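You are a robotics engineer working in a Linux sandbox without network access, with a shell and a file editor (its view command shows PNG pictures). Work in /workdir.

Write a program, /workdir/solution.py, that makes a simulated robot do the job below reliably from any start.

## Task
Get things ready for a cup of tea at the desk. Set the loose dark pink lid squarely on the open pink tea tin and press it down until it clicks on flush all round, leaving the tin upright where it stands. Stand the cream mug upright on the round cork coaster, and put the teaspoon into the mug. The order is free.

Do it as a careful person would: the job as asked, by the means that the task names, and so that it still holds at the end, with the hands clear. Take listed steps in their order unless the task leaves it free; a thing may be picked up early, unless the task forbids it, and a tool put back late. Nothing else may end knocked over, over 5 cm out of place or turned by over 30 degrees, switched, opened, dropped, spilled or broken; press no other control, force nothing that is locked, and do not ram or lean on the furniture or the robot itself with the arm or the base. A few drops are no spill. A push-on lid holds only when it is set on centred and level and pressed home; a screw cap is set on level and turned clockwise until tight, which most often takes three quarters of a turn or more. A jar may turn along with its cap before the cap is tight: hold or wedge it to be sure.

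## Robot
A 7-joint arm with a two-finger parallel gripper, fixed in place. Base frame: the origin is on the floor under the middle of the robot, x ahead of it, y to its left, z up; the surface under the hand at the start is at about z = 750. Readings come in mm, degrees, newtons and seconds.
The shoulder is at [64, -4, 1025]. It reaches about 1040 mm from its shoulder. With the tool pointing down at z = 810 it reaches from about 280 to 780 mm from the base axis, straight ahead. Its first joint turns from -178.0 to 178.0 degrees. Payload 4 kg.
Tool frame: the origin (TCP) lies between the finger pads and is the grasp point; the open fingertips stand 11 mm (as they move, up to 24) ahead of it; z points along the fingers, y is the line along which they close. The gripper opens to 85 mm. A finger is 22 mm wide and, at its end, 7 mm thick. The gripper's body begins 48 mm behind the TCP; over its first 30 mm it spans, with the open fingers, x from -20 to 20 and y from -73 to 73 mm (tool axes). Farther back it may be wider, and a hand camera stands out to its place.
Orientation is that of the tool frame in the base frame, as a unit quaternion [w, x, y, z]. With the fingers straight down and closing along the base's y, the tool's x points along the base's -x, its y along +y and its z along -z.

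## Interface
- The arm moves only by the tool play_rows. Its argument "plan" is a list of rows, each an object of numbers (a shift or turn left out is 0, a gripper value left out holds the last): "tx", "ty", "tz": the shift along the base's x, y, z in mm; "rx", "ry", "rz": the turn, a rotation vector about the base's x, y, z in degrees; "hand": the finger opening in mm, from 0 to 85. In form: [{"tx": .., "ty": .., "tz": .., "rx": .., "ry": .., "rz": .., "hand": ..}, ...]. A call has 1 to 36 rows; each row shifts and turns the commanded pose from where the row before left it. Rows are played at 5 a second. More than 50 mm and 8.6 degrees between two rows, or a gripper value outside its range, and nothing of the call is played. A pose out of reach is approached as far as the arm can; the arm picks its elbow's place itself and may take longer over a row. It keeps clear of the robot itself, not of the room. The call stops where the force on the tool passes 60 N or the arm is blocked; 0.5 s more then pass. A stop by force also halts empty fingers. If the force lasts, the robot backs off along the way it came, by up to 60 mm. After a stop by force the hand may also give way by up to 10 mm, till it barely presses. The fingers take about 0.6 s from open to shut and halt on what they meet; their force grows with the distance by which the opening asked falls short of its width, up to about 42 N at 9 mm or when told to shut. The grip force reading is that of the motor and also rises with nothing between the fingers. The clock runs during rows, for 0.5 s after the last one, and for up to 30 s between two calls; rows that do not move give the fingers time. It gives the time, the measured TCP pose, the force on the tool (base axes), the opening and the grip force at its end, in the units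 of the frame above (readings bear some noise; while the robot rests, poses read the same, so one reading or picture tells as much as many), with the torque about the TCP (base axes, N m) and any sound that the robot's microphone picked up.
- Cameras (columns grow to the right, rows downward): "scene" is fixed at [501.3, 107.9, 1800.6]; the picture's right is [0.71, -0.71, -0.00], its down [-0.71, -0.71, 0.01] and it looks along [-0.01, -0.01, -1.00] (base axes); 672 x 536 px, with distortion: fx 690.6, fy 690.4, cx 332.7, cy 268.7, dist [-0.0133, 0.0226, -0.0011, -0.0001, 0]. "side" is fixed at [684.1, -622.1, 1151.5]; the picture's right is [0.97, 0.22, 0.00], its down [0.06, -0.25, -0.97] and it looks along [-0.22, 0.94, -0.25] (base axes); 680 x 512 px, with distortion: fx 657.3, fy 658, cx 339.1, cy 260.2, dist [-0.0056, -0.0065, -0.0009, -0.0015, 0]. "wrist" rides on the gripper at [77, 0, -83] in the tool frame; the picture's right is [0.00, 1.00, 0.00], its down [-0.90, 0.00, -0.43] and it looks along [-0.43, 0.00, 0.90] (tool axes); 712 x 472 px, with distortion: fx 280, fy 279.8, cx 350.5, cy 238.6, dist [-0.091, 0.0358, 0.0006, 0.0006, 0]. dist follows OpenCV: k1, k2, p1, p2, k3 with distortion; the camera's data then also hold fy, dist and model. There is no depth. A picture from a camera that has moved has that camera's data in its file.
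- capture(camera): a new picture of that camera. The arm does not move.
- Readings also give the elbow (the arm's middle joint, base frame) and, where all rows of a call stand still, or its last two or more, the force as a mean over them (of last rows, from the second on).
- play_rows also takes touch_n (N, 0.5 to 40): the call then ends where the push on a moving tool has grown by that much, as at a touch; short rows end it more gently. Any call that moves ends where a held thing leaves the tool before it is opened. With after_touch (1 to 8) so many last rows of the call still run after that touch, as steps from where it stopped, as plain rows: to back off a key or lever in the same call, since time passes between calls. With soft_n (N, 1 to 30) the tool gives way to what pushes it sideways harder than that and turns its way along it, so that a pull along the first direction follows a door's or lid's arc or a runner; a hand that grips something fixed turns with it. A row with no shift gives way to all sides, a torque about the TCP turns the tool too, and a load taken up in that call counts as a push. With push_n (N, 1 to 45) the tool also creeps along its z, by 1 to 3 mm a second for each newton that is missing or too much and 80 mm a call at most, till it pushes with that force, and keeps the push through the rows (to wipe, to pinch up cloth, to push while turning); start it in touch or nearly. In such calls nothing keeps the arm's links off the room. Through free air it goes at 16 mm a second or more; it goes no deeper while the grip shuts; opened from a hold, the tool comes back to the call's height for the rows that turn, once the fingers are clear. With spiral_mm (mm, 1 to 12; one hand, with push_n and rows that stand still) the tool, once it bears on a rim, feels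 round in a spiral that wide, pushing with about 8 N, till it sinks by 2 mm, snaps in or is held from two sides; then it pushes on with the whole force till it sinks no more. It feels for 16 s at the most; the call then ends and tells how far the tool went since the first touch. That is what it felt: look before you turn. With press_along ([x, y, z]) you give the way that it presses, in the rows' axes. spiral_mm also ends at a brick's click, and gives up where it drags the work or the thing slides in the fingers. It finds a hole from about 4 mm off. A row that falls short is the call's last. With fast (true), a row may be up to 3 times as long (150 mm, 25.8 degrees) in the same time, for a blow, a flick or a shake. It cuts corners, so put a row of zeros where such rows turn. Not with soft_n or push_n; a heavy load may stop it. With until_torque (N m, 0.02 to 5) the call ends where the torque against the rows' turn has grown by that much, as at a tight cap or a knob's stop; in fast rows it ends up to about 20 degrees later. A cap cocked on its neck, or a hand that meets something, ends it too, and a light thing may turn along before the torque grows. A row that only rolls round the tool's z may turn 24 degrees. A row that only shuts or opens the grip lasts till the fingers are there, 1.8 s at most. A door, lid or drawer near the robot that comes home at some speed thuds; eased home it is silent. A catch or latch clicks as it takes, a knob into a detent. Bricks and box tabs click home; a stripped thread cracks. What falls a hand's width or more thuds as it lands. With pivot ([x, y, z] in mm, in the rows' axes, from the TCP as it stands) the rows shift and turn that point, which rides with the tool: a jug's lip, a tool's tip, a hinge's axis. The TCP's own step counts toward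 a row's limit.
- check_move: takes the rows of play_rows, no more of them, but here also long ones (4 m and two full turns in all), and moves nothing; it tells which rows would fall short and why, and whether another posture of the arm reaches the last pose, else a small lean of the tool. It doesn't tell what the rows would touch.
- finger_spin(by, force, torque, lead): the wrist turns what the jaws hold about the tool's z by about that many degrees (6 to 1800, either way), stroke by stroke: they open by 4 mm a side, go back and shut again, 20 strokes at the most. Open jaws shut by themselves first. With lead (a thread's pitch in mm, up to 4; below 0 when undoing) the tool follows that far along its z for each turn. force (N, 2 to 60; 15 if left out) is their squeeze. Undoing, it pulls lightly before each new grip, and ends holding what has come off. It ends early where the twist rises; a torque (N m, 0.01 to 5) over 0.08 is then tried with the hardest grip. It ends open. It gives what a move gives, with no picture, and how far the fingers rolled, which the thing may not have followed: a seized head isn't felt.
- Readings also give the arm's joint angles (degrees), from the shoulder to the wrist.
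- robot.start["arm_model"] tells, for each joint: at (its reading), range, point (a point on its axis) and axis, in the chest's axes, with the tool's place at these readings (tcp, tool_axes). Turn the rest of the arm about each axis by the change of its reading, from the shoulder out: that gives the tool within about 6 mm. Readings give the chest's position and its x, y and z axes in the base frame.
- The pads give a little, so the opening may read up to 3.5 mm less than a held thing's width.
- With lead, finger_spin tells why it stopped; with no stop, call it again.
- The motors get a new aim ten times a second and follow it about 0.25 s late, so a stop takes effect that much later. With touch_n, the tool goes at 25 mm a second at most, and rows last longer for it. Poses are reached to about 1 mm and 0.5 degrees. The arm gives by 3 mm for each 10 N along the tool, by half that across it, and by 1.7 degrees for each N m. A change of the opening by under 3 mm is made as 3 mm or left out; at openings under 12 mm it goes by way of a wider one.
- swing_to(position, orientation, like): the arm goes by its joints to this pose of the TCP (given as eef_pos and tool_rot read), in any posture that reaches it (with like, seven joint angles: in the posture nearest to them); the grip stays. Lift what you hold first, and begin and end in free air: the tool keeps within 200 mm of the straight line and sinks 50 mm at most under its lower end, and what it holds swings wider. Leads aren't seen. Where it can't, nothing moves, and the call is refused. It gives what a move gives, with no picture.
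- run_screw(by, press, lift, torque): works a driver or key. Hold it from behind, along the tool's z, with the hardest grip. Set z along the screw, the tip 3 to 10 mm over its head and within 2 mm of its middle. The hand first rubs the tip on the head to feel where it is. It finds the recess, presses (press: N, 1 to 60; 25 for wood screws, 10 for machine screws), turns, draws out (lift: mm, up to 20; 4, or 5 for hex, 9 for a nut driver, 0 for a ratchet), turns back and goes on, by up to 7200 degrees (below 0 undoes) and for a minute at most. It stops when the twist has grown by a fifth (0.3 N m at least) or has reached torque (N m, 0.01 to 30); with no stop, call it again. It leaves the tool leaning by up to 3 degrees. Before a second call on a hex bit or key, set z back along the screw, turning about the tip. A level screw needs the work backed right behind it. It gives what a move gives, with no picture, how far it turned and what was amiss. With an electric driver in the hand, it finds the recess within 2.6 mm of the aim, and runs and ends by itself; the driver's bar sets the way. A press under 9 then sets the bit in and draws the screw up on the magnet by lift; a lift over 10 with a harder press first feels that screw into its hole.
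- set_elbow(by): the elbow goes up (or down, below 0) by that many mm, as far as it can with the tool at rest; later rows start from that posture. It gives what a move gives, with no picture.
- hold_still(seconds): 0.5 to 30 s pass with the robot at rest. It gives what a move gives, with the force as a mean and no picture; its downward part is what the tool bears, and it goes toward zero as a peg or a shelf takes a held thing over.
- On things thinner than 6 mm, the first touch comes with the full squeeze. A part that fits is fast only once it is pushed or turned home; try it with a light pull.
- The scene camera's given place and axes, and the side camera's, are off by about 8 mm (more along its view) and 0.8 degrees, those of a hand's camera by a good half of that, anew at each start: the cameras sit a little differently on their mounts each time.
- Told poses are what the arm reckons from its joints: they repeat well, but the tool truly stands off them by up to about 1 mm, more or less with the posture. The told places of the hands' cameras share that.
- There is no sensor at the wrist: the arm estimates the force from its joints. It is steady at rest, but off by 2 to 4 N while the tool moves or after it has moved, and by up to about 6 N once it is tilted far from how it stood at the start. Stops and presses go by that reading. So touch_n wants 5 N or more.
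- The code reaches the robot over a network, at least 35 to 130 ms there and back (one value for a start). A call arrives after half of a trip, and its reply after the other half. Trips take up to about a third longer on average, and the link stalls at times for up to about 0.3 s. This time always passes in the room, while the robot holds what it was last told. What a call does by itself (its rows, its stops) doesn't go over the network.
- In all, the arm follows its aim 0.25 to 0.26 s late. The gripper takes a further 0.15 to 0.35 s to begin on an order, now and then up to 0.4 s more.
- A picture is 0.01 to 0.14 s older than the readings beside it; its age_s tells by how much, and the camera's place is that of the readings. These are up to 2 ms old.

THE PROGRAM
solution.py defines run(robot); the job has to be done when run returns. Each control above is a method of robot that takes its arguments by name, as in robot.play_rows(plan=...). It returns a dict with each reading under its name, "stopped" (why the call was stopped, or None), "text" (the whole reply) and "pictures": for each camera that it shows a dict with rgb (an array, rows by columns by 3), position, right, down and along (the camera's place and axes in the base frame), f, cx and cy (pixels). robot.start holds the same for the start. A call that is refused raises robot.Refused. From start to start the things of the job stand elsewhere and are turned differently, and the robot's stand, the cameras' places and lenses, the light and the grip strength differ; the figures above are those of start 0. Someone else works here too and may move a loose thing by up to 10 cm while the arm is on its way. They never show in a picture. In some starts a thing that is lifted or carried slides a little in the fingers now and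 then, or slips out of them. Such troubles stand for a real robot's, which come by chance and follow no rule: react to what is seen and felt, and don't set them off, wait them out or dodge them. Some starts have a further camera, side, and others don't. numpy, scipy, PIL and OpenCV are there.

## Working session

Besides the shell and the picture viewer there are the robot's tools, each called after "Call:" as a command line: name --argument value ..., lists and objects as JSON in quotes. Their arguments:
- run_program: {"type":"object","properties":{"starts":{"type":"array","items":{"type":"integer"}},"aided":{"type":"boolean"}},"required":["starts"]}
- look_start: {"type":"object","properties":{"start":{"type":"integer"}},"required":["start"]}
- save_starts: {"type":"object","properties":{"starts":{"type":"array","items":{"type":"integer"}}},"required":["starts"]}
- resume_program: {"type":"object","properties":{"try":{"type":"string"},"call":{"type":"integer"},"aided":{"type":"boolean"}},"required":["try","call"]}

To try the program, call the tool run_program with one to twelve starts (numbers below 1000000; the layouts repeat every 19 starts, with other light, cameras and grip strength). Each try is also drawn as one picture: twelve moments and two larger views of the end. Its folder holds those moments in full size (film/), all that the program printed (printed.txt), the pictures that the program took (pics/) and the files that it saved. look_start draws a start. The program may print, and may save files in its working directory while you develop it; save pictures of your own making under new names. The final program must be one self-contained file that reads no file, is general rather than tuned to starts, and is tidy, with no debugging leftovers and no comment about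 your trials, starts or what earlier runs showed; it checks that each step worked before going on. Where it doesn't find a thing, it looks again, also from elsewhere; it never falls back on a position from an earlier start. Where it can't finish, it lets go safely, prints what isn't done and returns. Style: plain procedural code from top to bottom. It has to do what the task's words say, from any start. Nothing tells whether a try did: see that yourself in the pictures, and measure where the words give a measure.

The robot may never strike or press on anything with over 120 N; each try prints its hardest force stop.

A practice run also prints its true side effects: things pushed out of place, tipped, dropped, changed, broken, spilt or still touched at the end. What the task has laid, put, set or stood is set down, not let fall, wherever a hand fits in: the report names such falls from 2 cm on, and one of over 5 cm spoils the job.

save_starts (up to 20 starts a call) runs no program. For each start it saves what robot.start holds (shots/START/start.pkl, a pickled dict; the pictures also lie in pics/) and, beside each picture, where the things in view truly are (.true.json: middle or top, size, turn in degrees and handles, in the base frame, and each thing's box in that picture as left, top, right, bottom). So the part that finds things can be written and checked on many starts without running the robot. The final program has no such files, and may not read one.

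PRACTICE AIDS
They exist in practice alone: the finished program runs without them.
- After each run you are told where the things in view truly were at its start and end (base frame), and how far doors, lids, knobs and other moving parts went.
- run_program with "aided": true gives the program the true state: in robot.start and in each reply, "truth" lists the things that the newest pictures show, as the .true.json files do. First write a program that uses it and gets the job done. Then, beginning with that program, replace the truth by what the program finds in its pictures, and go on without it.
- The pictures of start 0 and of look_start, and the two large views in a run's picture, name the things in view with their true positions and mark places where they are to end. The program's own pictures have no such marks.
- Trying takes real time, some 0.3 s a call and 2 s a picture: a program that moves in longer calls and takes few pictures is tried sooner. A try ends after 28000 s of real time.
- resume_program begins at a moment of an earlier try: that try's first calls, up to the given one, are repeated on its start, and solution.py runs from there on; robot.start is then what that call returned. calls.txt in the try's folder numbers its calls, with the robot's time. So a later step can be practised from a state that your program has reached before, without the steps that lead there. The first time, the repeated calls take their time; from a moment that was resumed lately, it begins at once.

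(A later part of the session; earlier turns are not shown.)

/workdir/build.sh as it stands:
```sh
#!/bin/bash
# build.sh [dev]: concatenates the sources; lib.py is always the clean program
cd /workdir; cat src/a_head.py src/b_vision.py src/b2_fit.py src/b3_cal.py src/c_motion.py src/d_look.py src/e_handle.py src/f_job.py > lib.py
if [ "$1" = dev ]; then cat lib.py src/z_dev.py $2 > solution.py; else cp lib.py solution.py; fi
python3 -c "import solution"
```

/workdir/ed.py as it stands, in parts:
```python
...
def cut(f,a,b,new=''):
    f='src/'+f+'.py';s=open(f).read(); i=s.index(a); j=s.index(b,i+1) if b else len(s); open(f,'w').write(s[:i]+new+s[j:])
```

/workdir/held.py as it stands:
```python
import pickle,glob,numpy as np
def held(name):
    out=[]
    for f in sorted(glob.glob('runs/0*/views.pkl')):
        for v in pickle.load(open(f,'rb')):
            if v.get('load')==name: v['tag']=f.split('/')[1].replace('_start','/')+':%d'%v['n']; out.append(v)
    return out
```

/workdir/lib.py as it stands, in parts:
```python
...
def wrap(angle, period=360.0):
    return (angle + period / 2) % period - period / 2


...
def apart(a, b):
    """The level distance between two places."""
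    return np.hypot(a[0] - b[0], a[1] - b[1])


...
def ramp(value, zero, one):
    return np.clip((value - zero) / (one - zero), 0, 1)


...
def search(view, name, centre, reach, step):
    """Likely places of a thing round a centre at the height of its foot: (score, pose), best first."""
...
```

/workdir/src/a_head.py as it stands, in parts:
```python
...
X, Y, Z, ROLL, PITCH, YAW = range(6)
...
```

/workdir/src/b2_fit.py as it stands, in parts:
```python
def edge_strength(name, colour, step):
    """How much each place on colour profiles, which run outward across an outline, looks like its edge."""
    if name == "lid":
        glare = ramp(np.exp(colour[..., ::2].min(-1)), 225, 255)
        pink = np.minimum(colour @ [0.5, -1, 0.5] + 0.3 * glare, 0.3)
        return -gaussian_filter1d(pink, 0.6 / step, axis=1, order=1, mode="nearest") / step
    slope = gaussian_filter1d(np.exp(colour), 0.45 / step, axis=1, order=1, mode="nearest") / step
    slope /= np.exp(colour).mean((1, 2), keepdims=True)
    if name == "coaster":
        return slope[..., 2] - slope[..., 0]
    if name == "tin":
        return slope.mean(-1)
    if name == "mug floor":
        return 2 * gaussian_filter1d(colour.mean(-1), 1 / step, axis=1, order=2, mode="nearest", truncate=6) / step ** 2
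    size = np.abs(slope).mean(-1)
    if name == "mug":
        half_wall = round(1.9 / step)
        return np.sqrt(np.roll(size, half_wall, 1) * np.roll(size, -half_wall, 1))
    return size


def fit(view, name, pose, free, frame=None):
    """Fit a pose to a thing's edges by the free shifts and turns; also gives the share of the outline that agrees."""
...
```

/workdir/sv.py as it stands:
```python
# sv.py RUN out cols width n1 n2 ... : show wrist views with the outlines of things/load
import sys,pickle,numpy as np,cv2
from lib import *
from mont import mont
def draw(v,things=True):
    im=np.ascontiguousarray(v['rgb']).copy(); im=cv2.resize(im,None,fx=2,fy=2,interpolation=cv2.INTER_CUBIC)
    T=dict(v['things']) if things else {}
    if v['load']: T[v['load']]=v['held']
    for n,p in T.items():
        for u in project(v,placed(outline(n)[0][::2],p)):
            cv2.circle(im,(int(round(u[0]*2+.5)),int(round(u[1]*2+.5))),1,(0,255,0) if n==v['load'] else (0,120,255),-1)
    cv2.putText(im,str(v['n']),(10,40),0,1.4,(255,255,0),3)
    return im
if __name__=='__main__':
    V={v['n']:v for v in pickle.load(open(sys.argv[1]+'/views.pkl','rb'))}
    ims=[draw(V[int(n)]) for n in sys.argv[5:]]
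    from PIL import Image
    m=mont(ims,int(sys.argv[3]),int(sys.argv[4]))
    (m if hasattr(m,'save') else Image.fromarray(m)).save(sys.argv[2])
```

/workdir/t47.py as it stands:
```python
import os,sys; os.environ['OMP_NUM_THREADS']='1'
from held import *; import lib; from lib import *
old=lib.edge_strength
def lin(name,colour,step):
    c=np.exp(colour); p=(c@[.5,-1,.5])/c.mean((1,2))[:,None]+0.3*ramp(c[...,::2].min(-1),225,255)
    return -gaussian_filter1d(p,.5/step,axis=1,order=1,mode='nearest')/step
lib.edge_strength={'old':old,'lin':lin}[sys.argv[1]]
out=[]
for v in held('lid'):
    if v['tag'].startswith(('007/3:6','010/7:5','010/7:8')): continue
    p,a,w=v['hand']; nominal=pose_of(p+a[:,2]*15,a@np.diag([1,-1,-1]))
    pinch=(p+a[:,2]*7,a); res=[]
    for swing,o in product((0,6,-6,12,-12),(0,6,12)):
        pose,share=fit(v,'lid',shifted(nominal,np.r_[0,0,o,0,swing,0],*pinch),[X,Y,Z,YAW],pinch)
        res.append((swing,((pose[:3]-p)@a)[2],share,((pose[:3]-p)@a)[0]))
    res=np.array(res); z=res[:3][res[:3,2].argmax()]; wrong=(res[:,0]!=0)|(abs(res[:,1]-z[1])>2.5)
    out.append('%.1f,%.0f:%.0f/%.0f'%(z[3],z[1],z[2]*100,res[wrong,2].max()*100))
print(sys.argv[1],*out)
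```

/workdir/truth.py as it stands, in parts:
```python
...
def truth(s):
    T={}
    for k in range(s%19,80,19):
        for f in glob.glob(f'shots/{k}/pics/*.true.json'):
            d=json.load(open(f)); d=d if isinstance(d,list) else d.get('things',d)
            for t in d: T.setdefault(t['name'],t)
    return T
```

```bash
cd /workdir && cat ed.py && cat > e1.py <<'EOF'
from ed import *
cut('b2_fit','''    if name == "lid":
        glare''','''    if name == "coaster":
        return slope''','''    light = np.exp(colour)
    slope = gaussian_filter1d(light / light.mean((1, 2), keepdims=True), 0.45 / step, axis=1, order=1, mode="nearest") / step
    if name == "lid":
        glare = gaussian_filter1d(ramp(light[..., ::2].min(-1), 225, 255), 0.45 / step, axis=1, order=1, mode="nearest") / step
        return slope @ [-0.5, 1, -0.5] - 0.3 * glare
''')
EOF
python3 e1.py; sed -n 1,25p src/b2_fit.py; ./build.sh dev; python3 t47.py old
```

```text
def sub(f,a,b,n=1):
    f='src/'+f+'.py';s=open(f).read(); assert a in s,(f,a); open(f,'w').write(s.replace(a,b,n))
def cut(f,a,b,new=''):
    f='src/'+f+'.py';s=open(f).read(); i=s.index(a); j=s.index(b,i+1) if b else len(s); open(f,'w').write(s[:i]+new+s[j:])
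def edge_strength(name, colour, step):
    """How much each place on colour profiles, which run outward across an outline, looks like its edge."""
    light = np.exp(colour)
    slope = gaussian_filter1d(light / light.mean((1, 2), keepdims=True), 0.45 / step, axis=1, order=1, mode="nearest") / step
    if name == "lid":
        glare = gaussian_filter1d(ramp(light[..., ::2].min(-1), 225, 255), 0.45 / step, axis=1, order=1, mode="nearest") / step
        return slope @ [-0.5, 1, -0.5] - 0.3 * glare
    if name == "coaster":
        return slope[..., 2] - slope[..., 0]
    if name == "tin":
        return slope.mean(-1)
    if name == "mug floor":
        return 2 * gaussian_filter1d(colour.mean(-1), 1 / step, axis=1, order=2, mode="nearest", truncate=6) / step ** 2
    size = np.abs(slope).mean(-1)
    if name == "mug":
        half_wall = round(1.9 / step)
        return np.sqrt(np.roll(size, half_wall, 1) * np.roll(size, -half_wall, 1))
    return size


def fit(view, name, pose, free, frame=None):
    """Fit a pose to a thing's edges by the free shifts and turns; also gives the share of the outline that agrees."""
    rim, normals = outline(name)
    step, sideways, moves = 0.1, np.cross(UP, normals), np.eye(6)[free]
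    frame = frame or (pose[:3], np.eye(3))
old 0.1,17:95/80 0.2,17:96/84 0.9,17:99/85 0.8,15:98/83 0.8,14:88/80 0.4,14:89/72 0.0,15:97/80 0.2,15:84/76 0.3,15:90/74 0.5,14:97/83 0.8,14:93/76 0.7,14:93/77 -2.1,15:94/82 -2.3,15:87/79 -2.4,15:86/74 -1.1,16:92/78 -1.6,16:86/77 -1.4,16:88/77 0.5,14:96/82 0.0,14:95/82 0.3,14:97/82 0.2,20:97/83 -0.2,21:97/86 -1.3,14:96/80 -0.6,15:94/78 -1.4,16:95/81 -1.2,16:96/82 -1.0,16:93/82 -0.2,16:97/85 0.2,22:89/81 0.5,22:97/82 0.4,22:98/79 0.5,16:97/85 0.6,16:92/85 -0.2,19:80/73 -0.0,19:81/79 -0.4,15:96/83 -0.5,16:96/82 -3.1,20:96/83 -3.1,20:87/73 0.1,17:92/80 0.5,17:80/77 -2.1,17:95/81 -1.7,17:93/78 -1.8,16:97/83 -2.3,20:96/82 -2.7,20:81/88 -1.9,17:97/81 -1.3,17:94/86
```

Call:
run_program --starts '[10,11,12,13,14,15,16,17,18]'

```text
start 10: the program ran to its end; ended at 219 s after 132 calls; force stops 0; side effects: none; picture: runs/017_start10/film.png
truly, at the start (base frame, mm): tea tin middle [454.0, 331.0, 806.0], turned 64.0 degrees; mug middle [889.0, 37.0, 797.0], turned -35.0 degrees; coaster middle [620.0, 84.0, 753.0], turned 126.0 degrees; teaspoon middle [138.0, 561.0, 757.0], turned -19.0 degrees; lid middle [382.0, 453.0, 759.0], turned -45.0 degrees
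truly, at the end (base frame, mm): tea tin middle [455.0, 331.0, 806.0], turned 64.0 degrees; mug middle [618.0, 65.0, 803.0], turned -95.0 degrees; coaster middle [620.0, 84.0, 753.0], turned 126.0 degrees; teaspoon middle [627.0, 66.0, 825.0], turned 109.0 degrees; lid middle [455.0, 331.0, 857.0], turned 154.0 degrees; wide desk drawer key middle [480.0, 177.0, 685.0], turned to -0.0 degrees (shut 0.0, open 90.0); pen middle [728.0, 375.0, 755.0], turned 35.0 degrees; small desk drawer middle [796.0, 75.0, 638.0], slid to 0.0 (shut 0.0, open 340.0); notebook cover middle [849.0, 311.0, 767.0], turned to -0.0 degrees (shut 0.0, open 170.0); small desk drawer key middle [792.0, -134.0, 685.0], turned to -0.0 degrees (shut 0.0, open 90.0); leather notebook middle [848.0, 312.0, 758.0], turned -49.0 degrees; mouse battery cover middle [665.0, 449.0, 777.0], turned -37.0 degrees
truly, parts that move: small desk drawer key turns from 0 (shut) to 90 (open) degrees: -0 at the start, -0 to -0 on the way, -0 at the end; small desk drawer slides from 0 (shut) to 340 (open) mm: 0 at the start, 0 to 0 on the way, 0 at the end; wide desk drawer key turns from 0 (shut) to 90 (open) degrees: -0 at the start, -0 to -0 on the way, -0 at the end; notebook cover turns from 0 (shut) to 170 (open) degrees: -0 at the start, -0 to -0 on the way, -0 at the end; right mouse button slides from 0 (shut) to 1 (open) mm: -0 at the start, -0 to -0 on the way, -0 at the end; scroll wheel turns from 0 (shut) to 360 (open) degrees: 0 at the start, 0 to 0 on the way, 0 at the end; left mouse button slides from 0 (shut) to 1 (open) mm: -0 at the start, -0 to -0 on the way, -0 at the end; wide desk drawer slides from 0 (shut) to 340 (open) mm: 0 at the start, 0 to 0 on the way, 0 at the end
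All is ready for tea.

start 11: the program ran to its end; ended at 928 s after 386 calls; force stops 0; side effects: none; picture: runs/017_start11/film.png
truly, at the start (base frame, mm): tea tin middle [557.0, 359.0, 806.0], turned 117.0 degrees; mug middle [790.0, -58.0, 797.0], turned -35.0 degrees; coaster middle [554.0, 172.0, 753.0], turned -7.0 degrees; teaspoon middle [421.0, 555.0, 757.0], turned 41.0 degrees
truly, at the end (base frame, mm): tea tin middle [559.0, 360.0, 806.0], turned 117.0 degrees; mug middle [564.0, 188.0, 803.0], turned 55.0 degrees; coaster middle [554.0, 172.0, 753.0], turned -7.0 degrees; teaspoon middle [550.0, 188.0, 824.0], turned -79.0 degrees; lid middle [559.0, 360.0, 857.0], turned -63.0 degrees; wide desk drawer key middle [516.0, 142.0, 685.0], turned to -0.0 degrees (shut 0.0, open 90.0); memory stick middle [607.0, 447.0, 754.0], turned 25.0 degrees; pen middle [764.0, 340.0, 755.0], turned 35.0 degrees; mouse battery cover middle [700.0, 414.0, 777.0], turned -37.0 degrees; mouse middle [714.0, 432.0, 759.0], turned -37.0 degrees; left mouse button middle [718.0, 460.0, 775.0], slid to -0.0 (shut 0.0, open 1.0); right mouse button middle [740.0, 443.0, 775.0], slid to -0.0 (shut 0.0, open 1.0); scroll wheel middle [731.0, 454.0, 773.0], turned to 0.0 degrees (shut 0.0, open 360.0); eraser middle [600.0, 522.0, 755.0], turned -37.0 degrees
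truly, parts that move: small desk drawer key turns from 0 (shut) to 90 (open) degrees: -0 at the start, -0 to -0 on the way, -0 at the end; wide desk drawer key turns from 0 (shut) to 90 (open) degrees: -0 at the start, -0 to -0 on the way, -0 at the end; small desk drawer slides from 0 (shut) to 340 (open) mm: 0 at the start, 0 to 0 on the way, 0 at the end; notebook cover turns from 0 (shut) to 170 (open) degrees: -0 at the start, -0 to -0 on the way, -0 at the end; right mouse button slides from 0 (shut) to 1 (open) mm: -0 at the start, -0 to -0 on the way, -0 at the end; scroll wheel turns from 0 (shut) to 360 (open) degrees: 0 at the start, 0 to 0 on the way, 0 at the end; left mouse button slides from 0 (shut) to 1 (open) mm: -0 at the start, -0 to -0 on the way, -0 at the end; wide desk drawer slides from 0 (shut) to 340 (open) mm: 0 at the start, 0 to 0 on the way, 0 at the end
Setback: the spoon is nowhere to be seen
Setback: the spoon is nowhere to be seen
Setback: the spoon is nowhere to be seen
All is ready for tea.

start 12: the program ran to its end; ended at 220 s after 140 calls; force stops 0; side effects: none; picture: runs/017_start12/film.png
truly, at the start (base frame, mm): tea tin middle [553.0, 364.0, 806.0], turned -77.0 degrees; mug middle [803.0, -34.0, 797.0], turned -19.0 degrees; coaster middle [601.0, 187.0, 753.0], turned -103.0 degrees; teaspoon middle [198.0, 712.0, 757.0], turned 97.0 degrees
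truly, at the end (base frame, mm): tea tin middle [553.0, 365.0, 806.0], turned -78.0 degrees; mug middle [606.0, 205.0, 803.0], turned 72.0 degrees; coaster middle [601.0, 187.0, 753.0], turned -103.0 degrees; teaspoon middle [597.0, 205.0, 824.0], turned -81.0 degrees; lid middle [553.0, 365.0, 857.0], turned -78.0 degrees; wide desk drawer key middle [516.0, 213.0, 685.0], turned to -0.0 degrees (shut 0.0, open 90.0); pen middle [764.0, 410.0, 755.0], turned 35.0 degrees; mouse battery cover middle [700.0, 484.0, 777.0], turned -37.0 degrees; memory stick middle [607.0, 518.0, 754.0], turned 25.0 degrees; notebook cover middle [884.0, 346.0, 767.0], turned to -0.0 degrees (shut 0.0, open 170.0); mouse middle [714.0, 502.0, 759.0], turned -37.0 degrees; leather notebook middle [883.0, 348.0, 758.0], turned -49.0 degrees; right mouse button middle [740.0, 514.0, 775.0], slid to -0.0 (shut 0.0, open 1.0)
truly, parts that move: small desk drawer key turns from 0 (shut) to 90 (open) degrees: -0 at the start, -0 to -0 on the way, -0 at the end; small desk drawer slides from 0 (shut) to 340 (open) mm: 0 at the start, 0 to 0 on the way, 0 at the end; wide desk drawer key turns from 0 (shut) to 90 (open) degrees: -0 at the start, -0 to -0 on the way, -0 at the end; notebook cover turns from 0 (shut) to 170 (open) degrees: -0 at the start, -0 to -0 on the way, -0 at the end; right mouse button slides from 0 (shut) to 1 (open) mm: -0 at the start, -0 to -0 on the way, -0 at the end; left mouse button slides from 0 (shut) to 1 (open) mm: -0 at the start, -0 to -0 on the way, -0 at the end; scroll wheel turns from 0 (shut) to 360 (open) degrees: 0 at the start, 0 to 0 on the way, 0 at the end; wide desk drawer slides from 0 (shut) to 340 (open) mm: 0 at the start, 0 to 0 on the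 way, 0 at the end
Setback: the mug is no longer where it was
All is ready for tea.

start 13: the program ran to its end; ended at 272 s after 145 calls; force stops 0; side effects: none; picture: runs/017_start13/film.png
truly, at the start (base frame, mm): tea tin middle [405.0, 350.0, 806.0], turned 126.0 degrees; mug middle [682.0, 68.0, 797.0], turned 133.0 degrees; coaster middle [516.0, 217.0, 753.0], turned -88.0 degrees; teaspoon middle [235.0, 638.0, 757.0], turned -60.0 degrees
truly, at the end (base frame, mm): tea tin middle [406.0, 350.0, 806.0], turned 126.0 degrees; mug middle [503.0, 205.0, 803.0], turned -137.0 degrees; coaster middle [516.0, 217.0, 753.0], turned -88.0 degrees; teaspoon middle [513.0, 235.0, 825.0], turned -80.0 degrees; lid middle [406.0, 350.0, 857.0], turned 126.0 degrees; wide desk drawer key middle [445.0, 213.0, 685.0], turned to -0.0 degrees (shut 0.0, open 90.0); pen middle [693.0, 410.0, 755.0], turned 35.0 degrees; mouse battery cover middle [630.0, 484.0, 777.0], turned -37.0 degrees; memory stick middle [536.0, 518.0, 754.0], turned 25.0 degrees; mouse middle [643.0, 502.0, 759.0], turned -37.0 degrees; right mouse button middle [670.0, 514.0, 775.0], slid to -0.0 (shut 0.0, open 1.0); notebook cover middle [814.0, 346.0, 767.0], turned to -0.0 degrees (shut 0.0, open 170.0); left mouse button middle [647.0, 531.0, 775.0], slid to -0.0 (shut 0.0, open 1.0); scroll wheel middle [660.0, 525.0, 773.0], turned to 0.0 degrees (shut 0.0, open 360.0); leather notebook middle [812.0, 348.0, 758.0], turned -49.0 degrees
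truly, parts that move: small desk drawer key turns from 0 (shut) to 90 (open) degrees: -0 at the start, -0 to -0 on the way, -0 at the end; small desk drawer slides from 0 (shut) to 340 (open) mm: 0 at the start, 0 to 0 on the way, 0 at the end; notebook cover turns from 0 (shut) to 170 (open) degrees: -0 at the start, -0 to -0 on the way, -0 at the end; wide desk drawer key turns from 0 (shut) to 90 (open) degrees: -0 at the start, -0 to -0 on the way, -0 at the end; right mouse button slides from 0 (shut) to 1 (open) mm: -0 at the start, -0 to -0 on the way, -0 at the end; scroll wheel turns from 0 (shut) to 360 (open) degrees: 0 at the start, 0 to 0 on the way, 0 at the end; left mouse button slides from 0 (shut) to 1 (open) mm: -0 at the start, -0 to -0 on the way, -0 at the end; wide desk drawer slides from 0 (shut) to 340 (open) mm: 0 at the start, 0 to 0 on the way, 0 at the end
Setback: the spoon is no longer where it was
All is ready for tea.

start 14: the program ran to its end; ended at 234 s after 141 calls; force stops 0; side effects: none; picture: runs/017_start14/film.png
truly, at the start (base frame, mm): tea tin middle [421.0, 311.0, 806.0], turned -145.0 degrees; mug middle [779.0, 119.0, 797.0], turned -85.0 degrees; coaster middle [585.0, 340.0, 753.0], turned -172.0 degrees; teaspoon middle [484.0, 592.0, 757.0], turned -166.0 degrees
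truly, at the end (base frame, mm): tea tin middle [423.0, 311.0, 806.0], turned -145.0 degrees; mug middle [594.0, 326.0, 803.0], turned -58.0 degrees; coaster middle [585.0, 340.0, 753.0], turned -172.0 degrees; teaspoon middle [583.0, 359.0, 824.0], turned -81.0 degrees; lid middle [423.0, 311.0, 857.0], turned -55.0 degrees; memory stick middle [642.0, 482.0, 754.0], turned 25.0 degrees; mouse battery cover middle [736.0, 449.0, 777.0], turned -37.0 degrees; wide desk drawer key middle [551.0, 178.0, 685.0], turned to -0.0 degrees (shut 0.0, open 90.0); mouse middle [749.0, 467.0, 759.0], turned -37.0 degrees; pen middle [799.0, 375.0, 755.0], turned 35.0 degrees; left mouse button middle [753.0, 496.0, 775.0], slid to -0.0 (shut 0.0, open 1.0); eraser middle [635.0, 557.0, 755.0], turned -37.0 degrees; scroll wheel middle [766.0, 489.0, 773.0], turned to 0.0 degrees (shut 0.0, open 360.0); right mouse button middle [776.0, 479.0, 775.0], slid to -0.0 (shut 0.0, open 1.0); notebook cover middle [920.0, 311.0, 767.0], turned to -0.0 degrees (shut 0.0, open 170.0); leather notebook middle [918.0, 312.0, 758.0], turned -49.0 degrees
truly, parts that move: small desk drawer key turns from 0 (shut) to 90 (open) degrees: -0 at the start, -0 to -0 on the way, -0 at the end; wide desk drawer key turns from 0 (shut) to 90 (open) degrees: -0 at the start, -0 to -0 on the way, -0 at the end; small desk drawer slides from 0 (shut) to 340 (open) mm: 0 at the start, 0 to 0 on the way, 0 at the end; notebook cover turns from 0 (shut) to 170 (open) degrees: -0 at the start, -0 to -0 on the way, -0 at the end; right mouse button slides from 0 (shut) to 1 (open) mm: -0 at the start, -0 to -0 on the way, -0 at the end; scroll wheel turns from 0 (shut) to 360 (open) degrees: 0 at the start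, 0 to 0 on the way, 0 at the end; left mouse button slides from 0 (shut) to 1 (open) mm: -0 at the start, -0 to -0 on the way, -0 at the end; wide desk drawer slides from 0 (shut) to 340 (open) mm: 0 at the start, 0 to 0 on the way, 0 at the end
Setback: the spoon is no longer where it was
All is ready for tea.

start 15: the program ran to its end; ended at 215 s after 125 calls; force stops 0; side effects: none; picture: runs/017_start15/film.png
truly, at the start (base frame, mm): tea tin middle [561.0, 248.0, 806.0], turned -62.0 degrees; mug middle [822.0, -3.0, 797.0], turned 55.0 degrees; coaster middle [467.0, 166.0, 753.0], turned 151.0 degrees; teaspoon middle [77.0, 565.0, 757.0], turned 49.0 degrees; wide desk drawer key middle [410.0, 178.0, 685.0], turned to -0.0 degrees (shut 0.0, open 90.0); lid middle [311.0, 453.0, 759.0], turned -45.0 degrees; pen middle [657.0, 375.0, 755.0], turned 35.0 degrees; mouse battery cover middle [594.0, 449.0, 777.0], turned -37.0 degrees; memory stick middle [501.0, 482.0, 754.0], turned 25.0 degrees
truly, at the end (base frame, mm): tea tin middle [563.0, 250.0, 806.0], turned -62.0 degrees; mug middle [456.0, 181.0, 803.0], turned 130.0 degrees; coaster middle [467.0, 166.0, 753.0], turned 151.0 degrees; teaspoon middle [464.0, 185.0, 824.0], turned -79.0 degrees; lid middle [563.0, 250.0, 857.0], turned 28.0 degrees; wide desk drawer key middle [410.0, 178.0, 685.0], turned to -0.0 degrees (shut 0.0, open 90.0); pen middle [657.0, 375.0, 755.0], turned 35.0 degrees; memory stick middle [501.0, 482.0, 754.0], turned 25.0 degrees; mouse battery cover middle [594.0, 449.0, 777.0], turned -37.0 degrees
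truly, parts that move: wide desk drawer key turns from 0 (shut) to 90 (open) degrees: -0 at the start, -0 to -0 on the way, -0 at the end; small desk drawer key turns from 0 (shut) to 90 (open) degrees: -0 at the start, -0 to -0 on the way, -0 at the end; small desk drawer slides from 0 (shut) to 340 (open) mm: 0 at the start, 0 to 0 on the way, 0 at the end; notebook cover turns from 0 (shut) to 170 (open) degrees: -0 at the start, -0 to -0 on the way, -0 at the end; right mouse button slides from 0 (shut) to 1 (open) mm: -0 at the start, -0 to -0 on the way, -0 at the end; scroll wheel turns from 0 (shut) to 360 (open) degrees: 0 at the start, 0 to 0 on the way, 0 at the end; left mouse button slides from 0 (shut) to 1 (open) mm: -0 at the start, -0 to -0 on the way, -0 at the end; wide desk drawer slides from 0 (shut) to 340 (open) mm: 0 at the start, 0 to 0 on the way, 0 at the end
All is ready for tea.

start 16: the program ran to its end; ended at 223 s after 127 calls; force stops 0; side effects: none; picture: runs/017_start16/film.png
truly, at the start (base frame, mm): tea tin middle [397.0, 342.0, 806.0], turned -79.0 degrees; mug middle [883.0, -48.0, 797.0], turned -37.0 degrees; coaster middle [723.0, 65.0, 753.0], turned -56.0 degrees; teaspoon middle [486.0, 568.0, 757.0], turned 129.0 degrees
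truly, at the end (base frame, mm): tea tin middle [398.0, 342.0, 806.0], turned -79.0 degrees; mug middle [712.0, 51.0, 803.0], turned -117.0 degrees; coaster middle [723.0, 65.0, 753.0], turned -56.0 degrees; teaspoon middle [721.0, 86.0, 825.0], turned -98.0 degrees; wide desk drawer key middle [516.0, 213.0, 685.0], turned to -0.0 degrees (shut 0.0, open 90.0); small desk drawer key middle [828.0, -99.0, 685.0], turned to -0.0 degrees (shut 0.0, open 90.0); small desk drawer middle [831.0, 111.0, 638.0], slid to 0.0 (shut 0.0, open 340.0); lid middle [398.0, 342.0, 857.0], turned -78.0 degrees; notebook cover middle [884.0, 346.0, 767.0], turned to -0.0 degrees (shut 0.0, open 170.0); leather notebook middle [883.0, 348.0, 758.0], turned -49.0 degrees; pen middle [764.0, 410.0, 755.0], turned 35.0 degrees; phone middle [1032.0, 170.0, 754.0], turned -51.0 degrees
truly, parts that move: small desk drawer key turns from 0 (shut) to 90 (open) degrees: -0 at the start, -0 to -0 on the way, -0 at the end; small desk drawer slides from 0 (shut) to 340 (open) mm: 0 at the start, 0 to 0 on the way, 0 at the end; wide desk drawer key turns from 0 (shut) to 90 (open) degrees: -0 at the start, -0 to -0 on the way, -0 at the end; notebook cover turns from 0 (shut) to 170 (open) degrees: -0 at the start, -0 to -0 on the way, -0 at the end; right mouse button slides from 0 (shut) to 1 (open) mm: -0 at the start, -0 to -0 on the way, -0 at the end; left mouse button slides from 0 (shut) to 1 (open) mm: -0 at the start, -0 to -0 on the way, -0 at the end; scroll wheel turns from 0 (shut) to 360 (open) degrees: 0 at the start, 0 to 0 on the way, 0 at the end; wide desk drawer slides from 0 (shut) to 340 (open) mm: 0 at the start, 0 to 0 on the way, 0 at the end
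All is ready for tea.

start 17: the program ran to its end; ended at 253 s after 158 calls; force stops 0; side effects: none; picture: runs/017_start17/film.png
truly, at the start (base frame, mm): tea tin middle [603.0, 154.0, 806.0], turned 92.0 degrees; mug middle [646.0, -340.0, 797.0], turned -102.0 degrees; coaster middle [524.0, 43.0, 753.0], turned 13.0 degrees; teaspoon middle [593.0, 441.0, 757.0], turned -167.0 degrees; wide desk drawer key middle [465.0, 86.0, 685.0], turned to -0.0 degrees (shut 0.0, open 90.0); pen middle [780.0, 50.0, 755.0], turned -10.0 degrees; mouse battery cover middle [788.0, 147.0, 777.0], turned -82.0 degrees
truly, at the end (base frame, mm): tea tin middle [604.0, 153.0, 806.0], turned 92.0 degrees; mug middle [539.0, 53.0, 803.0], turned 28.0 degrees; coaster middle [524.0, 43.0, 753.0], turned 13.0 degrees; teaspoon middle [523.0, 62.0, 824.0], turned -91.0 degrees; lid middle [604.0, 153.0, 857.0], turned -88.0 degrees; wide desk drawer key middle [465.0, 86.0, 685.0], turned to -0.0 degrees (shut 0.0, open 90.0); pen middle [780.0, 50.0, 755.0], turned -10.0 degrees; mouse battery cover middle [788.0, 147.0, 777.0], turned -82.0 degrees; memory stick middle [745.0, 236.0, 754.0], turned -20.0 degrees; mouse middle [810.0, 150.0, 759.0], turned -82.0 degrees; notebook cover middle [820.0, -81.0, 767.0], turned to -0.0 degrees (shut 0.0, open 170.0); leather notebook middle [820.0, -79.0, 758.0], turned -94.0 degrees; right mouse button middle [837.0, 139.0, 775.0], slid to -0.0 (shut 0.0, open 1.0); left mouse button middle [833.0, 167.0, 775.0], slid to -0.0 (shut 0.0, open 1.0); scroll wheel middle [838.0, 154.0, 773.0], turned to 0.0 degrees (shut 0.0, open 360.0)
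truly, parts that move: wide desk drawer key turns from 0 (shut) to 90 (open) degrees: -0 at the start, -0 to -0 on the way, -0 at the end; small desk drawer key turns from 0 (shut) to 90 (open) degrees: -0 at the start, -0 to -0 on the way, -0 at the end; notebook cover turns from 0 (shut) to 170 (open) degrees: -0 at the start, -0 to -0 on the way, -0 at the end; right mouse button slides from 0 (shut) to 1 (open) mm: -0 at the start, -0 to -0 on the way, -0 at the end; scroll wheel turns from 0 (shut) to 360 (open) degrees: 0 at the start, 0 to 0 on the way, 0 at the end; small desk drawer slides from 0 (shut) to 340 (open) mm: 0 at the start, 0 to 0 on the way, 0 at the end; left mouse button slides from 0 (shut) to 1 (open) mm: -0 at the start, -0 to -0 on the way, -0 at the end; wide desk drawer slides from 0 (shut) to 340 (open) mm: 0 at the start, 0 to 0 on the way, 0 at the end
Setback: the spoon is no longer where it was
All is ready for tea.

start 18: the program ran to its end; ended at 204 s after 128 calls; force stops 0; side effects: none; picture: runs/017_start18/film.png
truly, at the start (base frame, mm): tea tin middle [502.0, 188.0, 806.0], turned -116.0 degrees; mug middle [715.0, 111.0, 797.0], turned -157.0 degrees; coaster middle [602.0, 258.0, 753.0], turned -47.0 degrees; teaspoon middle [329.0, 340.0, 757.0], turned 112.0 degrees
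truly, at the end (base frame, mm): tea tin middle [503.0, 188.0, 806.0], turned -116.0 degrees; mug middle [601.0, 240.0, 803.0], turned -95.0 degrees; coaster middle [602.0, 258.0, 753.0], turned -47.0 degrees; teaspoon middle [614.0, 238.0, 827.0], turned 122.0 degrees; lid middle [503.0, 188.0, 857.0], turned -26.0 degrees; wide desk drawer key middle [480.0, 178.0, 685.0], turned to -0.0 degrees (shut 0.0, open 90.0); pen middle [728.0, 375.0, 755.0], turned 35.0 degrees; mouse battery cover middle [665.0, 449.0, 777.0], turned -37.0 degrees; memory stick middle [572.0, 482.0, 754.0], turned 25.0 degrees; mouse middle [679.0, 467.0, 759.0], turned -37.0 degrees; right mouse button middle [705.0, 479.0, 775.0], slid to -0.0 (shut 0.0, open 1.0); left mouse button middle [683.0, 496.0, 775.0], slid to -0.0 (shut 0.0, open 1.0); scroll wheel middle [696.0, 489.0, 773.0], turned to 0.0 degrees (shut 0.0, open 360.0); notebook cover middle [849.0, 311.0, 767.0], turned to -0.0 degrees (shut 0.0, open 170.0); leather notebook middle [848.0, 312.0, 758.0], turned -49.0 degrees; eraser middle [565.0, 557.0, 755.0], turned -37.0 degrees
truly, parts that move: small desk drawer key turns from 0 (shut) to 90 (open) degrees: -0 at the start, -0 to -0 on the way, -0 at the end; small desk drawer slides from 0 (shut) to 340 (open) mm: 0 at the start, 0 to 0 on the way, 0 at the end; wide desk drawer key turns from 0 (shut) to 90 (open) degrees: -0 at the start, -0 to -0 on the way, -0 at the end; notebook cover turns from 0 (shut) to 170 (open) degrees: -0 at the start, -0 to -0 on the way, -0 at the end; right mouse button slides from 0 (shut) to 1 (open) mm: -0 at the start, -0 to -0 on the way, -0 at the end; scroll wheel turns from 0 (shut) to 360 (open) degrees: 0 at the start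, 0 to 0 on the way, 0 at the end; left mouse button slides from 0 (shut) to 1 (open) mm: -0 at the start, -0 to -0 on the way, -0 at the end; wide desk drawer slides from 0 (shut) to 340 (open) mm: 0 at the start, 0 to 0 on the way, 0 at the end
All is ready for tea.
```

```bash
cd /workdir; grep -n "spoon" runs/017_start11/log.txt | cut -c1-150 | head -50; for s in 13 14 17; do echo == $s; grep -B6 -A12 "SETBACK" runs/017_start$s/log.txt | grep -E "spoon|pic" | cut -c1-140; done
```

```text
219:    search spoon 0.66 [417.5 575.3  44. ] 0.44 [ 195.5 -418.7  216. ]
223:    search spoon 0.59 [425.5 553.3  44. ] 0.32 [431.5 658.3 216. ]
224:    fit spoon [432.3 555.4 696.5  45.3   0.    0. ] d [  6.8   2.1 -53.5   1.3   0.    0. ] 0.54
225:    fit spoon [426.4 555.5 750.   46.8   0.    0. ] d [-5.9  0.1  0.   1.6  0.   0. ] 0.47
226:    fit spoon [ 424.6  676.4  649.6 -136.1    0.     0. ] d [  -6.9   18.1 -100.4 -352.1    0.     0. ] 0.25
227:    fit spoon [ 424.6  676.4  750.  -136.1    0.     0. ] d [0. 0. 0. 0. 0. 0.] 0.00
228:    fit spoon [377.5 505.8 643.3  54.4   0.    0. ] d [   0.1  -11.6 -106.7    6.4    0.     0. ] 0.27
229:    fit spoon [378.9 511.7 750.   49.6   0.    0. ] d [ 1.3  5.9  0.  -4.7  0.   0. ] 0.22
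230:    search spoon 0.53 [802.4 -77.7   0. ] 0.36 [804.4 204.3 316. ]
231:    search spoon 0.37 [500.9 111.2 152. ] 0.35 [408.9 205.2 304. ]
232:    search spoon 0.59 [421.  559.8  48. ] 0.40 [335.  283.8 304. ]
233:    search spoon 0.69 [418.2 559.1  44. ] 0.48 [630.2 323.1 124. ]
234:    search spoon 0.40 [419.  557.2  40. ] 0.37 [609.  365.2 156. ]
235:    search spoon 0.38 [413.8 562.4  32. ] 0.36 [163.8 900.4 240. ]
239:    search spoon 0.60 [421.7 558.1  40. ] 0.33 [432.2 658.6 216. ]
240:    fit spoon [420.4 555.  744.1  41.4   0.    0. ] d [-1.3 -3.1 -5.9  1.4  0.   0. ] 0.57
241:    fit spoon [421.5 555.6 750.   40.9   0.    0. ] d [ 1.1  0.7  0.  -0.6  0.   0. ] 0.57
242:    fit spoon [ 410.7  701.4  556.  -135.9    0.     0. ] d [ -21.5   42.8 -194.  -351.9    0.     0. ] 0.36
243:    fit spoon [ 410.7  701.4  750.  -135.9    0.     0. ] d [0. 0. 0. 0. 0. 0.] 0.00
244:    fit spoon [377.7 512.6 656.8  53.9   0.    0. ] d [ -0.5  -3.5 -93.2   5.9   0.    0. ] 0.21
245:    fit spoon [380.6 514.3 750.   53.6   0.    0. ] d [ 3.   1.7  0.  -0.3  0.   0. ] 0.15
249:    search spoon 0.38 [670.9 -66.7 144. ] 0.37 [975.4  96.8  36. ]
250:    fit spoon [705.  -76.6 795.5 143.1   0.    0. ] d [34.1 -9.9 45.5 -0.9  0.   0. ] 0.19
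251:    fit spoon [1081.1  207.7  602.3   33.3    0.     0. ] d [ 105.7  110.9 -147.7   -2.7    0.     0. ] 0.36
252:    fit spoon [1081.1  207.7  750.    33.3    0.     0. ] d [0. 0. 0. 0. 0. 0.] 0.00
253:    fit spoon [ 813.5 -190.7  777.9  -36.5    0.     0. ] d [  -8.9   15.5   27.9 -360.5    0.     0. ] 0.23
257:    search spoon 0.48 [510.7 314.6  16. ] 0.37 [687.7 448.1  40. ]
258:    fit spoon [500.8 319.5 718.9  11.3   0.    0. ] d [ -9.9   4.9 -31.1  -4.7   0.    0. ] 0.29
259:    fit spoon [510.7 320.6 750.   13.1   0.    0. ] d [9.9 1.  0.  1.8 0.  0. ] 0.29
260:    fit spoon [697.5 460.1 722.6  38.5   0.    0. ] d [  9.8  12.  -27.4  -1.5   0.    0. ] 0.36
261:    fit spoon [699.1 459.8 750.   42.    0.    0. ] d [ 1.6 -0.3  0.   3.5  0.   0. ] 0.24
262:    fit spoon [752.  426.3 715.8  71.8   0.    0. ] d [ 17.8  17.2 -34.2   7.8   0.    0. ] 0.32
263:    fit spoon [750.3 430.7 750.   64.9   0.    0. ] d [-1.7  4.4  0.  -6.9  0.   0. ] 0.16
267:    search spoon 0.37 [494.7 118.1 136. ] 0.35 [182.7 427.1 128. ]
268:    fit spoon [521.1  90.8 683.7 137.8   0.    0. ] d [ 26.4 -27.3 -66.3   1.8   0.    0. ] 0.41
269:    fit spoon [519.5  91.8 750.  137.1   0.    0. ] d [-1.6  1.   0.  -0.7  0.   0. ] 0.37
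270:    fit spoon [171.5 435.  737.1 126.    0.    0. ] d [-11.2   7.9 -12.9  -2.    0.    0. ] 0.29
271:    fit spoon [170.8 435.9 750.  128.2   0.    0. ] d [-0.7  0.9  0.   2.2  0.   0. ] 0.35
272:    fit spoon [450.6 161.1 696.2 -46.9   0.    0. ] d [  21.9  -23.   -53.8 -358.9    0.     0. ] 0.39
273:    fit spoon [450.5 160.  750.  -47.6   0.    0. ] d [-0.  -1.1  0.  -0.7  0.   0. ] 0.35
277:    search spoon 0.36 [415.  185.3 308. ] 0.34 [317.5 284.3 144. ]
278:    fit spoon [393.9 217.9 800.4 -50.9   0.    0. ] d [ -21.1   32.6   50.4 -358.9    0.     0. ] 0.28
279:    fit spoon [327.2 279.4 783.3 142.9   0.    0. ] d [ 9.7 -4.9 33.3 -1.1  0.   0. ] 0.20
280:    fit spoon [460.9 150.4 795.5 141.2   0.    0. ] d [-18.6  26.6  45.5  -2.8   0.    0. ] 0.28
283:    search spoon 0.68 [417.5 575.3  44. ] 0.42 [ 189.5 -420.7  220. ]
287:    search spoon 0.32 [  92.5 -276.2  316. ] 0.30 [ 325.  -328.7  328. ]
288:    fit spoon [  93.2 -281.1  756.1  -42.3    0.     0. ] d [   0.7   -4.9    6.1 -358.3    0.     0. ] 0.33
289:    fit spoon [  91.6 -278.6  750.   -42.3    0.     0. ] d [-1.6  2.5  0.  -0.1  0.   0. ] 0.31
290:    fit spoon [ 393.4 -302.7  643.6  -42.5    0.     0. ] d [  68.4   26.  -106.4 -370.5    0.     0. ] 0.38
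291:    fit spoon [ 393.4 -302.7  750.   -42.5    0.     0. ] d [0. 0. 0. 0. 0. 0.] 0.00
== 13
    look pic 106
    fit spoon [235.5 637.6 750.  -60.1   0.    0. ] d [0. 0. 0. 0. 0. 0.] 0.00
    fit spoon [235.5 637.6 750.  -60.1   0.    0. ] d [0. 0. 0. 0. 0. 0.] 0.00
!!! SETBACK the spoon is no longer where it was
    look pic 112
== 14
    look pic 103
    fit spoon [ 482.2  588.9  750.  -168.     0.     0. ] d [-1.1 -3.8  0.  -3.1  0.   0. ] 0.41
    fit spoon [ 480.3  588.4  750.3 -168.3    0.     0. ] d [-1.9 -0.5  0.3 -0.2  0.   0. ] 0.35
!!! SETBACK the spoon is no longer where it was
    look pic 109
== 17
    look pic 119
    fit spoon [ 591.5  440.8  750.  -167.     0.     0. ] d [0. 0. 0. 0. 0. 0.] 0.00
    fit spoon [ 591.5  440.8  750.  -167.     0.     0. ] d [0. 0. 0. 0. 0. 0.] 0.00
!!! SETBACK the spoon is no longer where it was
    look pic 125
```

```bash
cd /workdir && sed -n 219,224p runs/017_start11/log.txt | cut -c1-100; sed -n 236,239p runs/017_start11/log.txt | cut -c1-100; cat mv.py; for s in 13 14 17; do echo == $s; grep -A16 "SETBACK" runs/017_start$s/log.txt | grep -E "spoon|pic" | cut -c1-140; done
```

```text
    search spoon 0.66 [417.5 575.3  44. ] 0.44 [ 195.5 -418.7  216. ]
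#106 play 19  [394.0, 537.7, 924.9] F [0.0, 0.0, -1.3] w 85.1 J [ 42  40 -28  81  26  45 -19]
#107 play 1  [394.1, 537.6, 924.6] F [0.0, 0.0, -1.4] w 85.1 J [ 42  40 -28  81  26  45 -19]
    look pic 108
    search spoon 0.59 [425.5 553.3  44. ] 0.32 [431.5 658.3 216. ]
    fit spoon [432.3 555.4 696.5  45.3   0.    0. ] d [  6.8   2.1 -53.5   1.3   0.    0. ] 0.54
#109 play 3  [394.8, 522.3, 924.5] F [-0.4, 0.2, -1.1] w 85.1 J [ 41  38 -27  84  26  43 -20]
#110 play 1  [394.7, 522.5, 924.3] F [-0.4, 0.2, -1.2] w 85.1 J [ 41  38 -27  84  26  44 -20]
    look pic 111
    search spoon 0.60 [421.7 558.1  40. ] 0.33 [432.2 658.6 216. ]
# mv.py cols width run:n ... : wrist views of several runs
import sys,pickle
from sv import draw,mont
from PIL import Image
ims=[]
for a in sys.argv[3:]:
    r,n=a.split(':'); r=r.replace('/','_start')
    V=pickle.load(open(f'runs/{r}/views.pkl','rb')); ims.append(draw(min(V,key=lambda v:abs(v['n']-int(n)))))
m=mont(ims,int(sys.argv[1]),int(sys.argv[2]));(m if hasattr(m,'save') else Image.fromarray(m)).save('v/a.png')
== 13
!!! SETBACK the spoon is no longer where it was
    look pic 112
    look pic 115
    search spoon 0.76 [197.  588.6 304. ] 0.33 [137.  479.1 300. ]
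    fit spoon [198.2 591.4 759.  -56.6   0.    0. ] d [   1.2    2.9    9.  -360.6    0.     0. ] 0.92
    fit spoon [197.9 588.2 750.  -56.4   0.    0. ] d [-0.3 -3.2  0.   0.2  0.   0. ] 0.90
== 14
!!! SETBACK the spoon is no longer where it was
    look pic 109
    look pic 112
    search spoon 0.72 [435.9 570.7 196. ] 0.34 [467.4 698.2 220. ]
    fit spoon [ 436.3  571.2  748.4 -164.8    0.     0. ] d [   0.4    0.5   -1.6 -360.8    0.     0. ] 0.76
    fit spoon [ 436.8  571.4  750.  -164.9    0.     0. ] d [ 0.5  0.2  0.  -0.1  0.   0. ] 0.74
== 17
!!! SETBACK the spoon is no longer where it was
    look pic 125
    look pic 128
    search spoon 0.79 [548.5 390.3 196. ] 0.33 [773.5 507.3 168. ]
    fit spoon [ 553.   391.8  752.7 -164.3    0.     0. ] d [   4.5    1.5    2.7 -360.3    0.     0. ] 0.81
    fit spoon [ 552.   391.1  750.  -164.3    0.     0. ] d [-1.  -0.7  0.  -0.   0.   0. ] 0.81
```

```bash
cd /workdir && python3 mv.py 2 712 017/11:108 017/11:111 017/14:103 017/14:112
```

```text
(no output)
```

View /workdir/v/a.png

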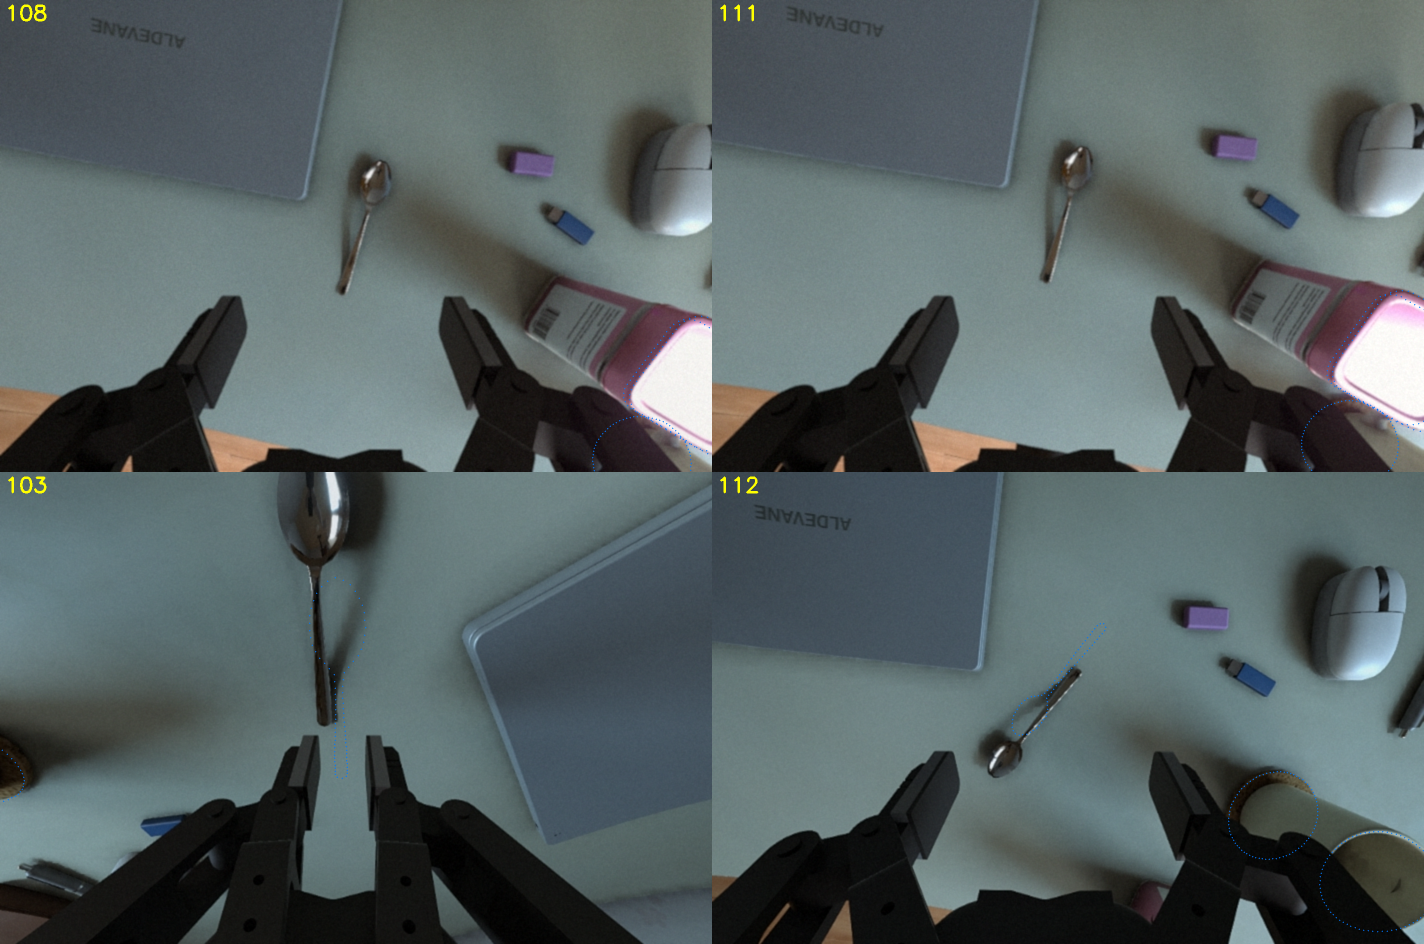

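```bash
cd /workdir && cat truth.py held.py; cat > sp_data.py <<'EOF'
import os; os.environ['OMP_NUM_THREADS']='1'
import pickle,glob,re; from lib import *; from truth import truth
D=[]
for f in sorted(glob.glob('runs/0*/views.pkl')):
    r,s=re.search(r'(\d+)_start(\d+)',f).groups()
    if int(r) in (11,12,15,16): continue
    T=truth(int(s)); 
    if 'teaspoon' not in T: print('no truth',s); continue
    print(T['teaspoon']); break
EOF
python3 sp_data.py
```

```text
import json,glob,numpy as np
def truth(s):
    T={}
    for k in range(s%19,80,19):
        for f in glob.glob(f'shots/{k}/pics/*.true.json'):
            d=json.load(open(f)); d=d if isinstance(d,list) else d.get('things',d)
            for t in d: T.setdefault(t['name'],t)
    return T
import pickle,glob,numpy as np
def held(name):
    out=[]
    for f in sorted(glob.glob('runs/0*/views.pkl')):
        for v in pickle.load(open(f,'rb')):
            if v.get('load')==name: v['tag']=f.split('/')[1].replace('_start','/')+':%d'%v['n']; out.append(v)
    return out
{'name': 'teaspoon', 'centre': [288.0, 554.0, 757.0], 'size': [140.0, 29.0, 14.0], 'yaw': 96.0, 'tilt': 0, 'foot_top_z': [750.0, 764.0], 'handles': [[291.0, 535.0, 757.0]], 'box': [416, 229, 490, 243]}
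```

```bash
cd /workdir && cat > sp_data.py <<'EOF'
import os; os.environ['OMP_NUM_THREADS']='1'
import pickle,glob,re; from lib import *; from truth import truth
D=[]
for f in sorted(glob.glob('runs/0*/views.pkl')):
    r,s=re.search(r'(\d+)_start(\d+)',f).groups()
    if int(r) in (11,12,15,16): continue
    t=truth(int(s))['teaspoon']; p=np.r_[t['centre'][:2],750,t['yaw'],0,0]
    k=0
    for v in pickle.load(open(f,'rb')):
        if v['load']=='spoon': break
        if v['n']<22 or v['load']: continue
        pre=v['hand'][2]<30 and 'spoon' in v['things']
        if pre and int(s)%19 in (13,14,17): break
        if apart(v['origin'],p)<(130) and v['origin'][2]<1100:
            k+=1
            if k<9: D.append((f'{r}/{s}:{v["n"]}',v,p,pre))
        if pre: break
pickle.dump(D,open('sp.pkl','wb')); print(len(D),sum(d[3] for d in D))
EOF
python3 sp_data.py; cat > t48.py <<'EOF'
import os,sys; os.environ['OMP_NUM_THREADS']='1'
import pickle; import lib; from lib import *
D=pickle.load(open('sp.pkl','rb'))
old=lib.edge_strength
def mk(c,w,o):
    def es(name,colour,step):
        size=old(name,colour,step)
        sat=size/(size+c)
        n=int(2/step); outer=np.roll(maximum_filter1d(sat,n,axis=1),-int((o+1)/step),1)
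        return sat-w*outer
    return es
G=[]
for tag,v,p,pre in D:
    G.append(search(v,'spoon',p,190,1.5))
pickle.dump(G,open('spg.pkl','wb'))
print('score true',np.round([g[0][0] for g in G],2)); print('score false',np.round([g[1][0] for g in G],2))
for nm,es in [('old',old),('.05,.7,1',mk(.05,.7,1)),('.1,.7,1',mk(.1,.7,1)),('.05,1,1',mk(.05,1,1)),('.05,.4,1',mk(.05,.4,1))]:
    lib.edge_strength=es; R=[]
    for (tag,v,p,pre),g in zip(D,G):
        q,s=fit(v,'spoon',p if pre else g[0][1],[X,Y,YAW]); f=max(fit(v,'spoon',x[1],[X,Y,YAW])[1] for x in g[1:])
        R.append((s,apart(q,p),abs(wrap(q[3]-p[3])),f))
    R=np.array(R); print(nm,'share',np.percentile(R[:,0],[0,10,50]).round(2),'err',np.percentile(R[:,1],[50,90,100]).round(1),np.percentile(R[:,2],[50,90,100]).round(1),'false',np.percentile(R[:,3],[50,90,100]).round(2))
EOF
time python3 t48.py
```

```text
99 16
score true [0.69 0.73 0.78 0.75 0.84 0.79 0.73 0.68 0.72 0.33 0.85 0.84 0.62 0.67
 0.68 0.77 0.75 0.71 0.74 0.68 0.77 0.82 0.77 0.36 0.75 0.68 0.59 0.71
 0.6  0.83 0.8  0.79 0.76 0.82 0.74 0.73 0.68 0.73 0.76 0.74 0.38 0.79
 0.81 0.8  0.71 0.81 0.51 0.3  0.64 0.66 0.74 0.61 0.62 0.71 0.62 0.66
 0.62 0.34 0.66 0.69 0.72 0.64 0.72 0.64 0.69 0.77 0.75 0.8  0.75 0.82
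 0.49 0.31 0.58 0.61 0.6  0.57 0.57 0.57 0.59 0.7  0.63 0.34 0.76 0.72
 0.76 0.77 0.75 0.76 0.79 0.86 0.83 0.84 0.34 0.73 0.68 0.8  0.66 0.74
 0.85]
score false [0.37 0.29 0.35 0.36 0.34 0.36 0.37 0.29 0.29 0.3  0.4  0.5  0.41 0.36
 0.36 0.28 0.41 0.31 0.35 0.33 0.32 0.32 0.34 0.32 0.34 0.43 0.33 0.42
 0.32 0.4  0.37 0.32 0.3  0.3  0.33 0.39 0.3  0.32 0.3  0.34 0.29 0.31
 0.3  0.29 0.39 0.28 0.34 0.29 0.35 0.35 0.36 0.32 0.33 0.36 0.35 0.32
 0.36 0.33 0.33 0.29 0.35 0.34 0.35 0.39 0.34 0.34 0.36 0.3  0.36 0.28
 0.34 0.28 0.33 0.33 0.33 0.32 0.34 0.32 0.31 0.34 0.3  0.34 0.32 0.35
 0.34 0.36 0.35 0.37 0.31 0.29 0.31 0.28 0.32 0.37 0.34 0.36 0.32 0.36
 0.42]
old share [0.18 0.56 0.8 ] err [  1.4   5.4 225.4] [  0.6   4.7 110.1] false [0.32 0.41 0.55]
.05,.7,1 share [0.39 0.52 0.65] err [  1.8   5.2 228.4] [  0.8   3.2 116.6] false [0.47 0.56 0.63]
.1,.7,1 share [0.34 0.5  0.67] err [  1.7   5.1 226.8] [  0.7   3.1 116.1] false [0.45 0.52 0.59]
.05,1,1 share [0.32 0.48 0.6 ] err [  1.9   5.3 229.2] [  0.8   4.3 117.3] false [0.44 0.5  0.57]
.05,.4,1 share [0.44 0.54 0.68] err [  1.6   5.5 227.3] [  0.7   3.4 115.7] false [0.48 0.56 0.68]
real	3m56.843s
user	3m45.486s
sys	0m0.237s
```

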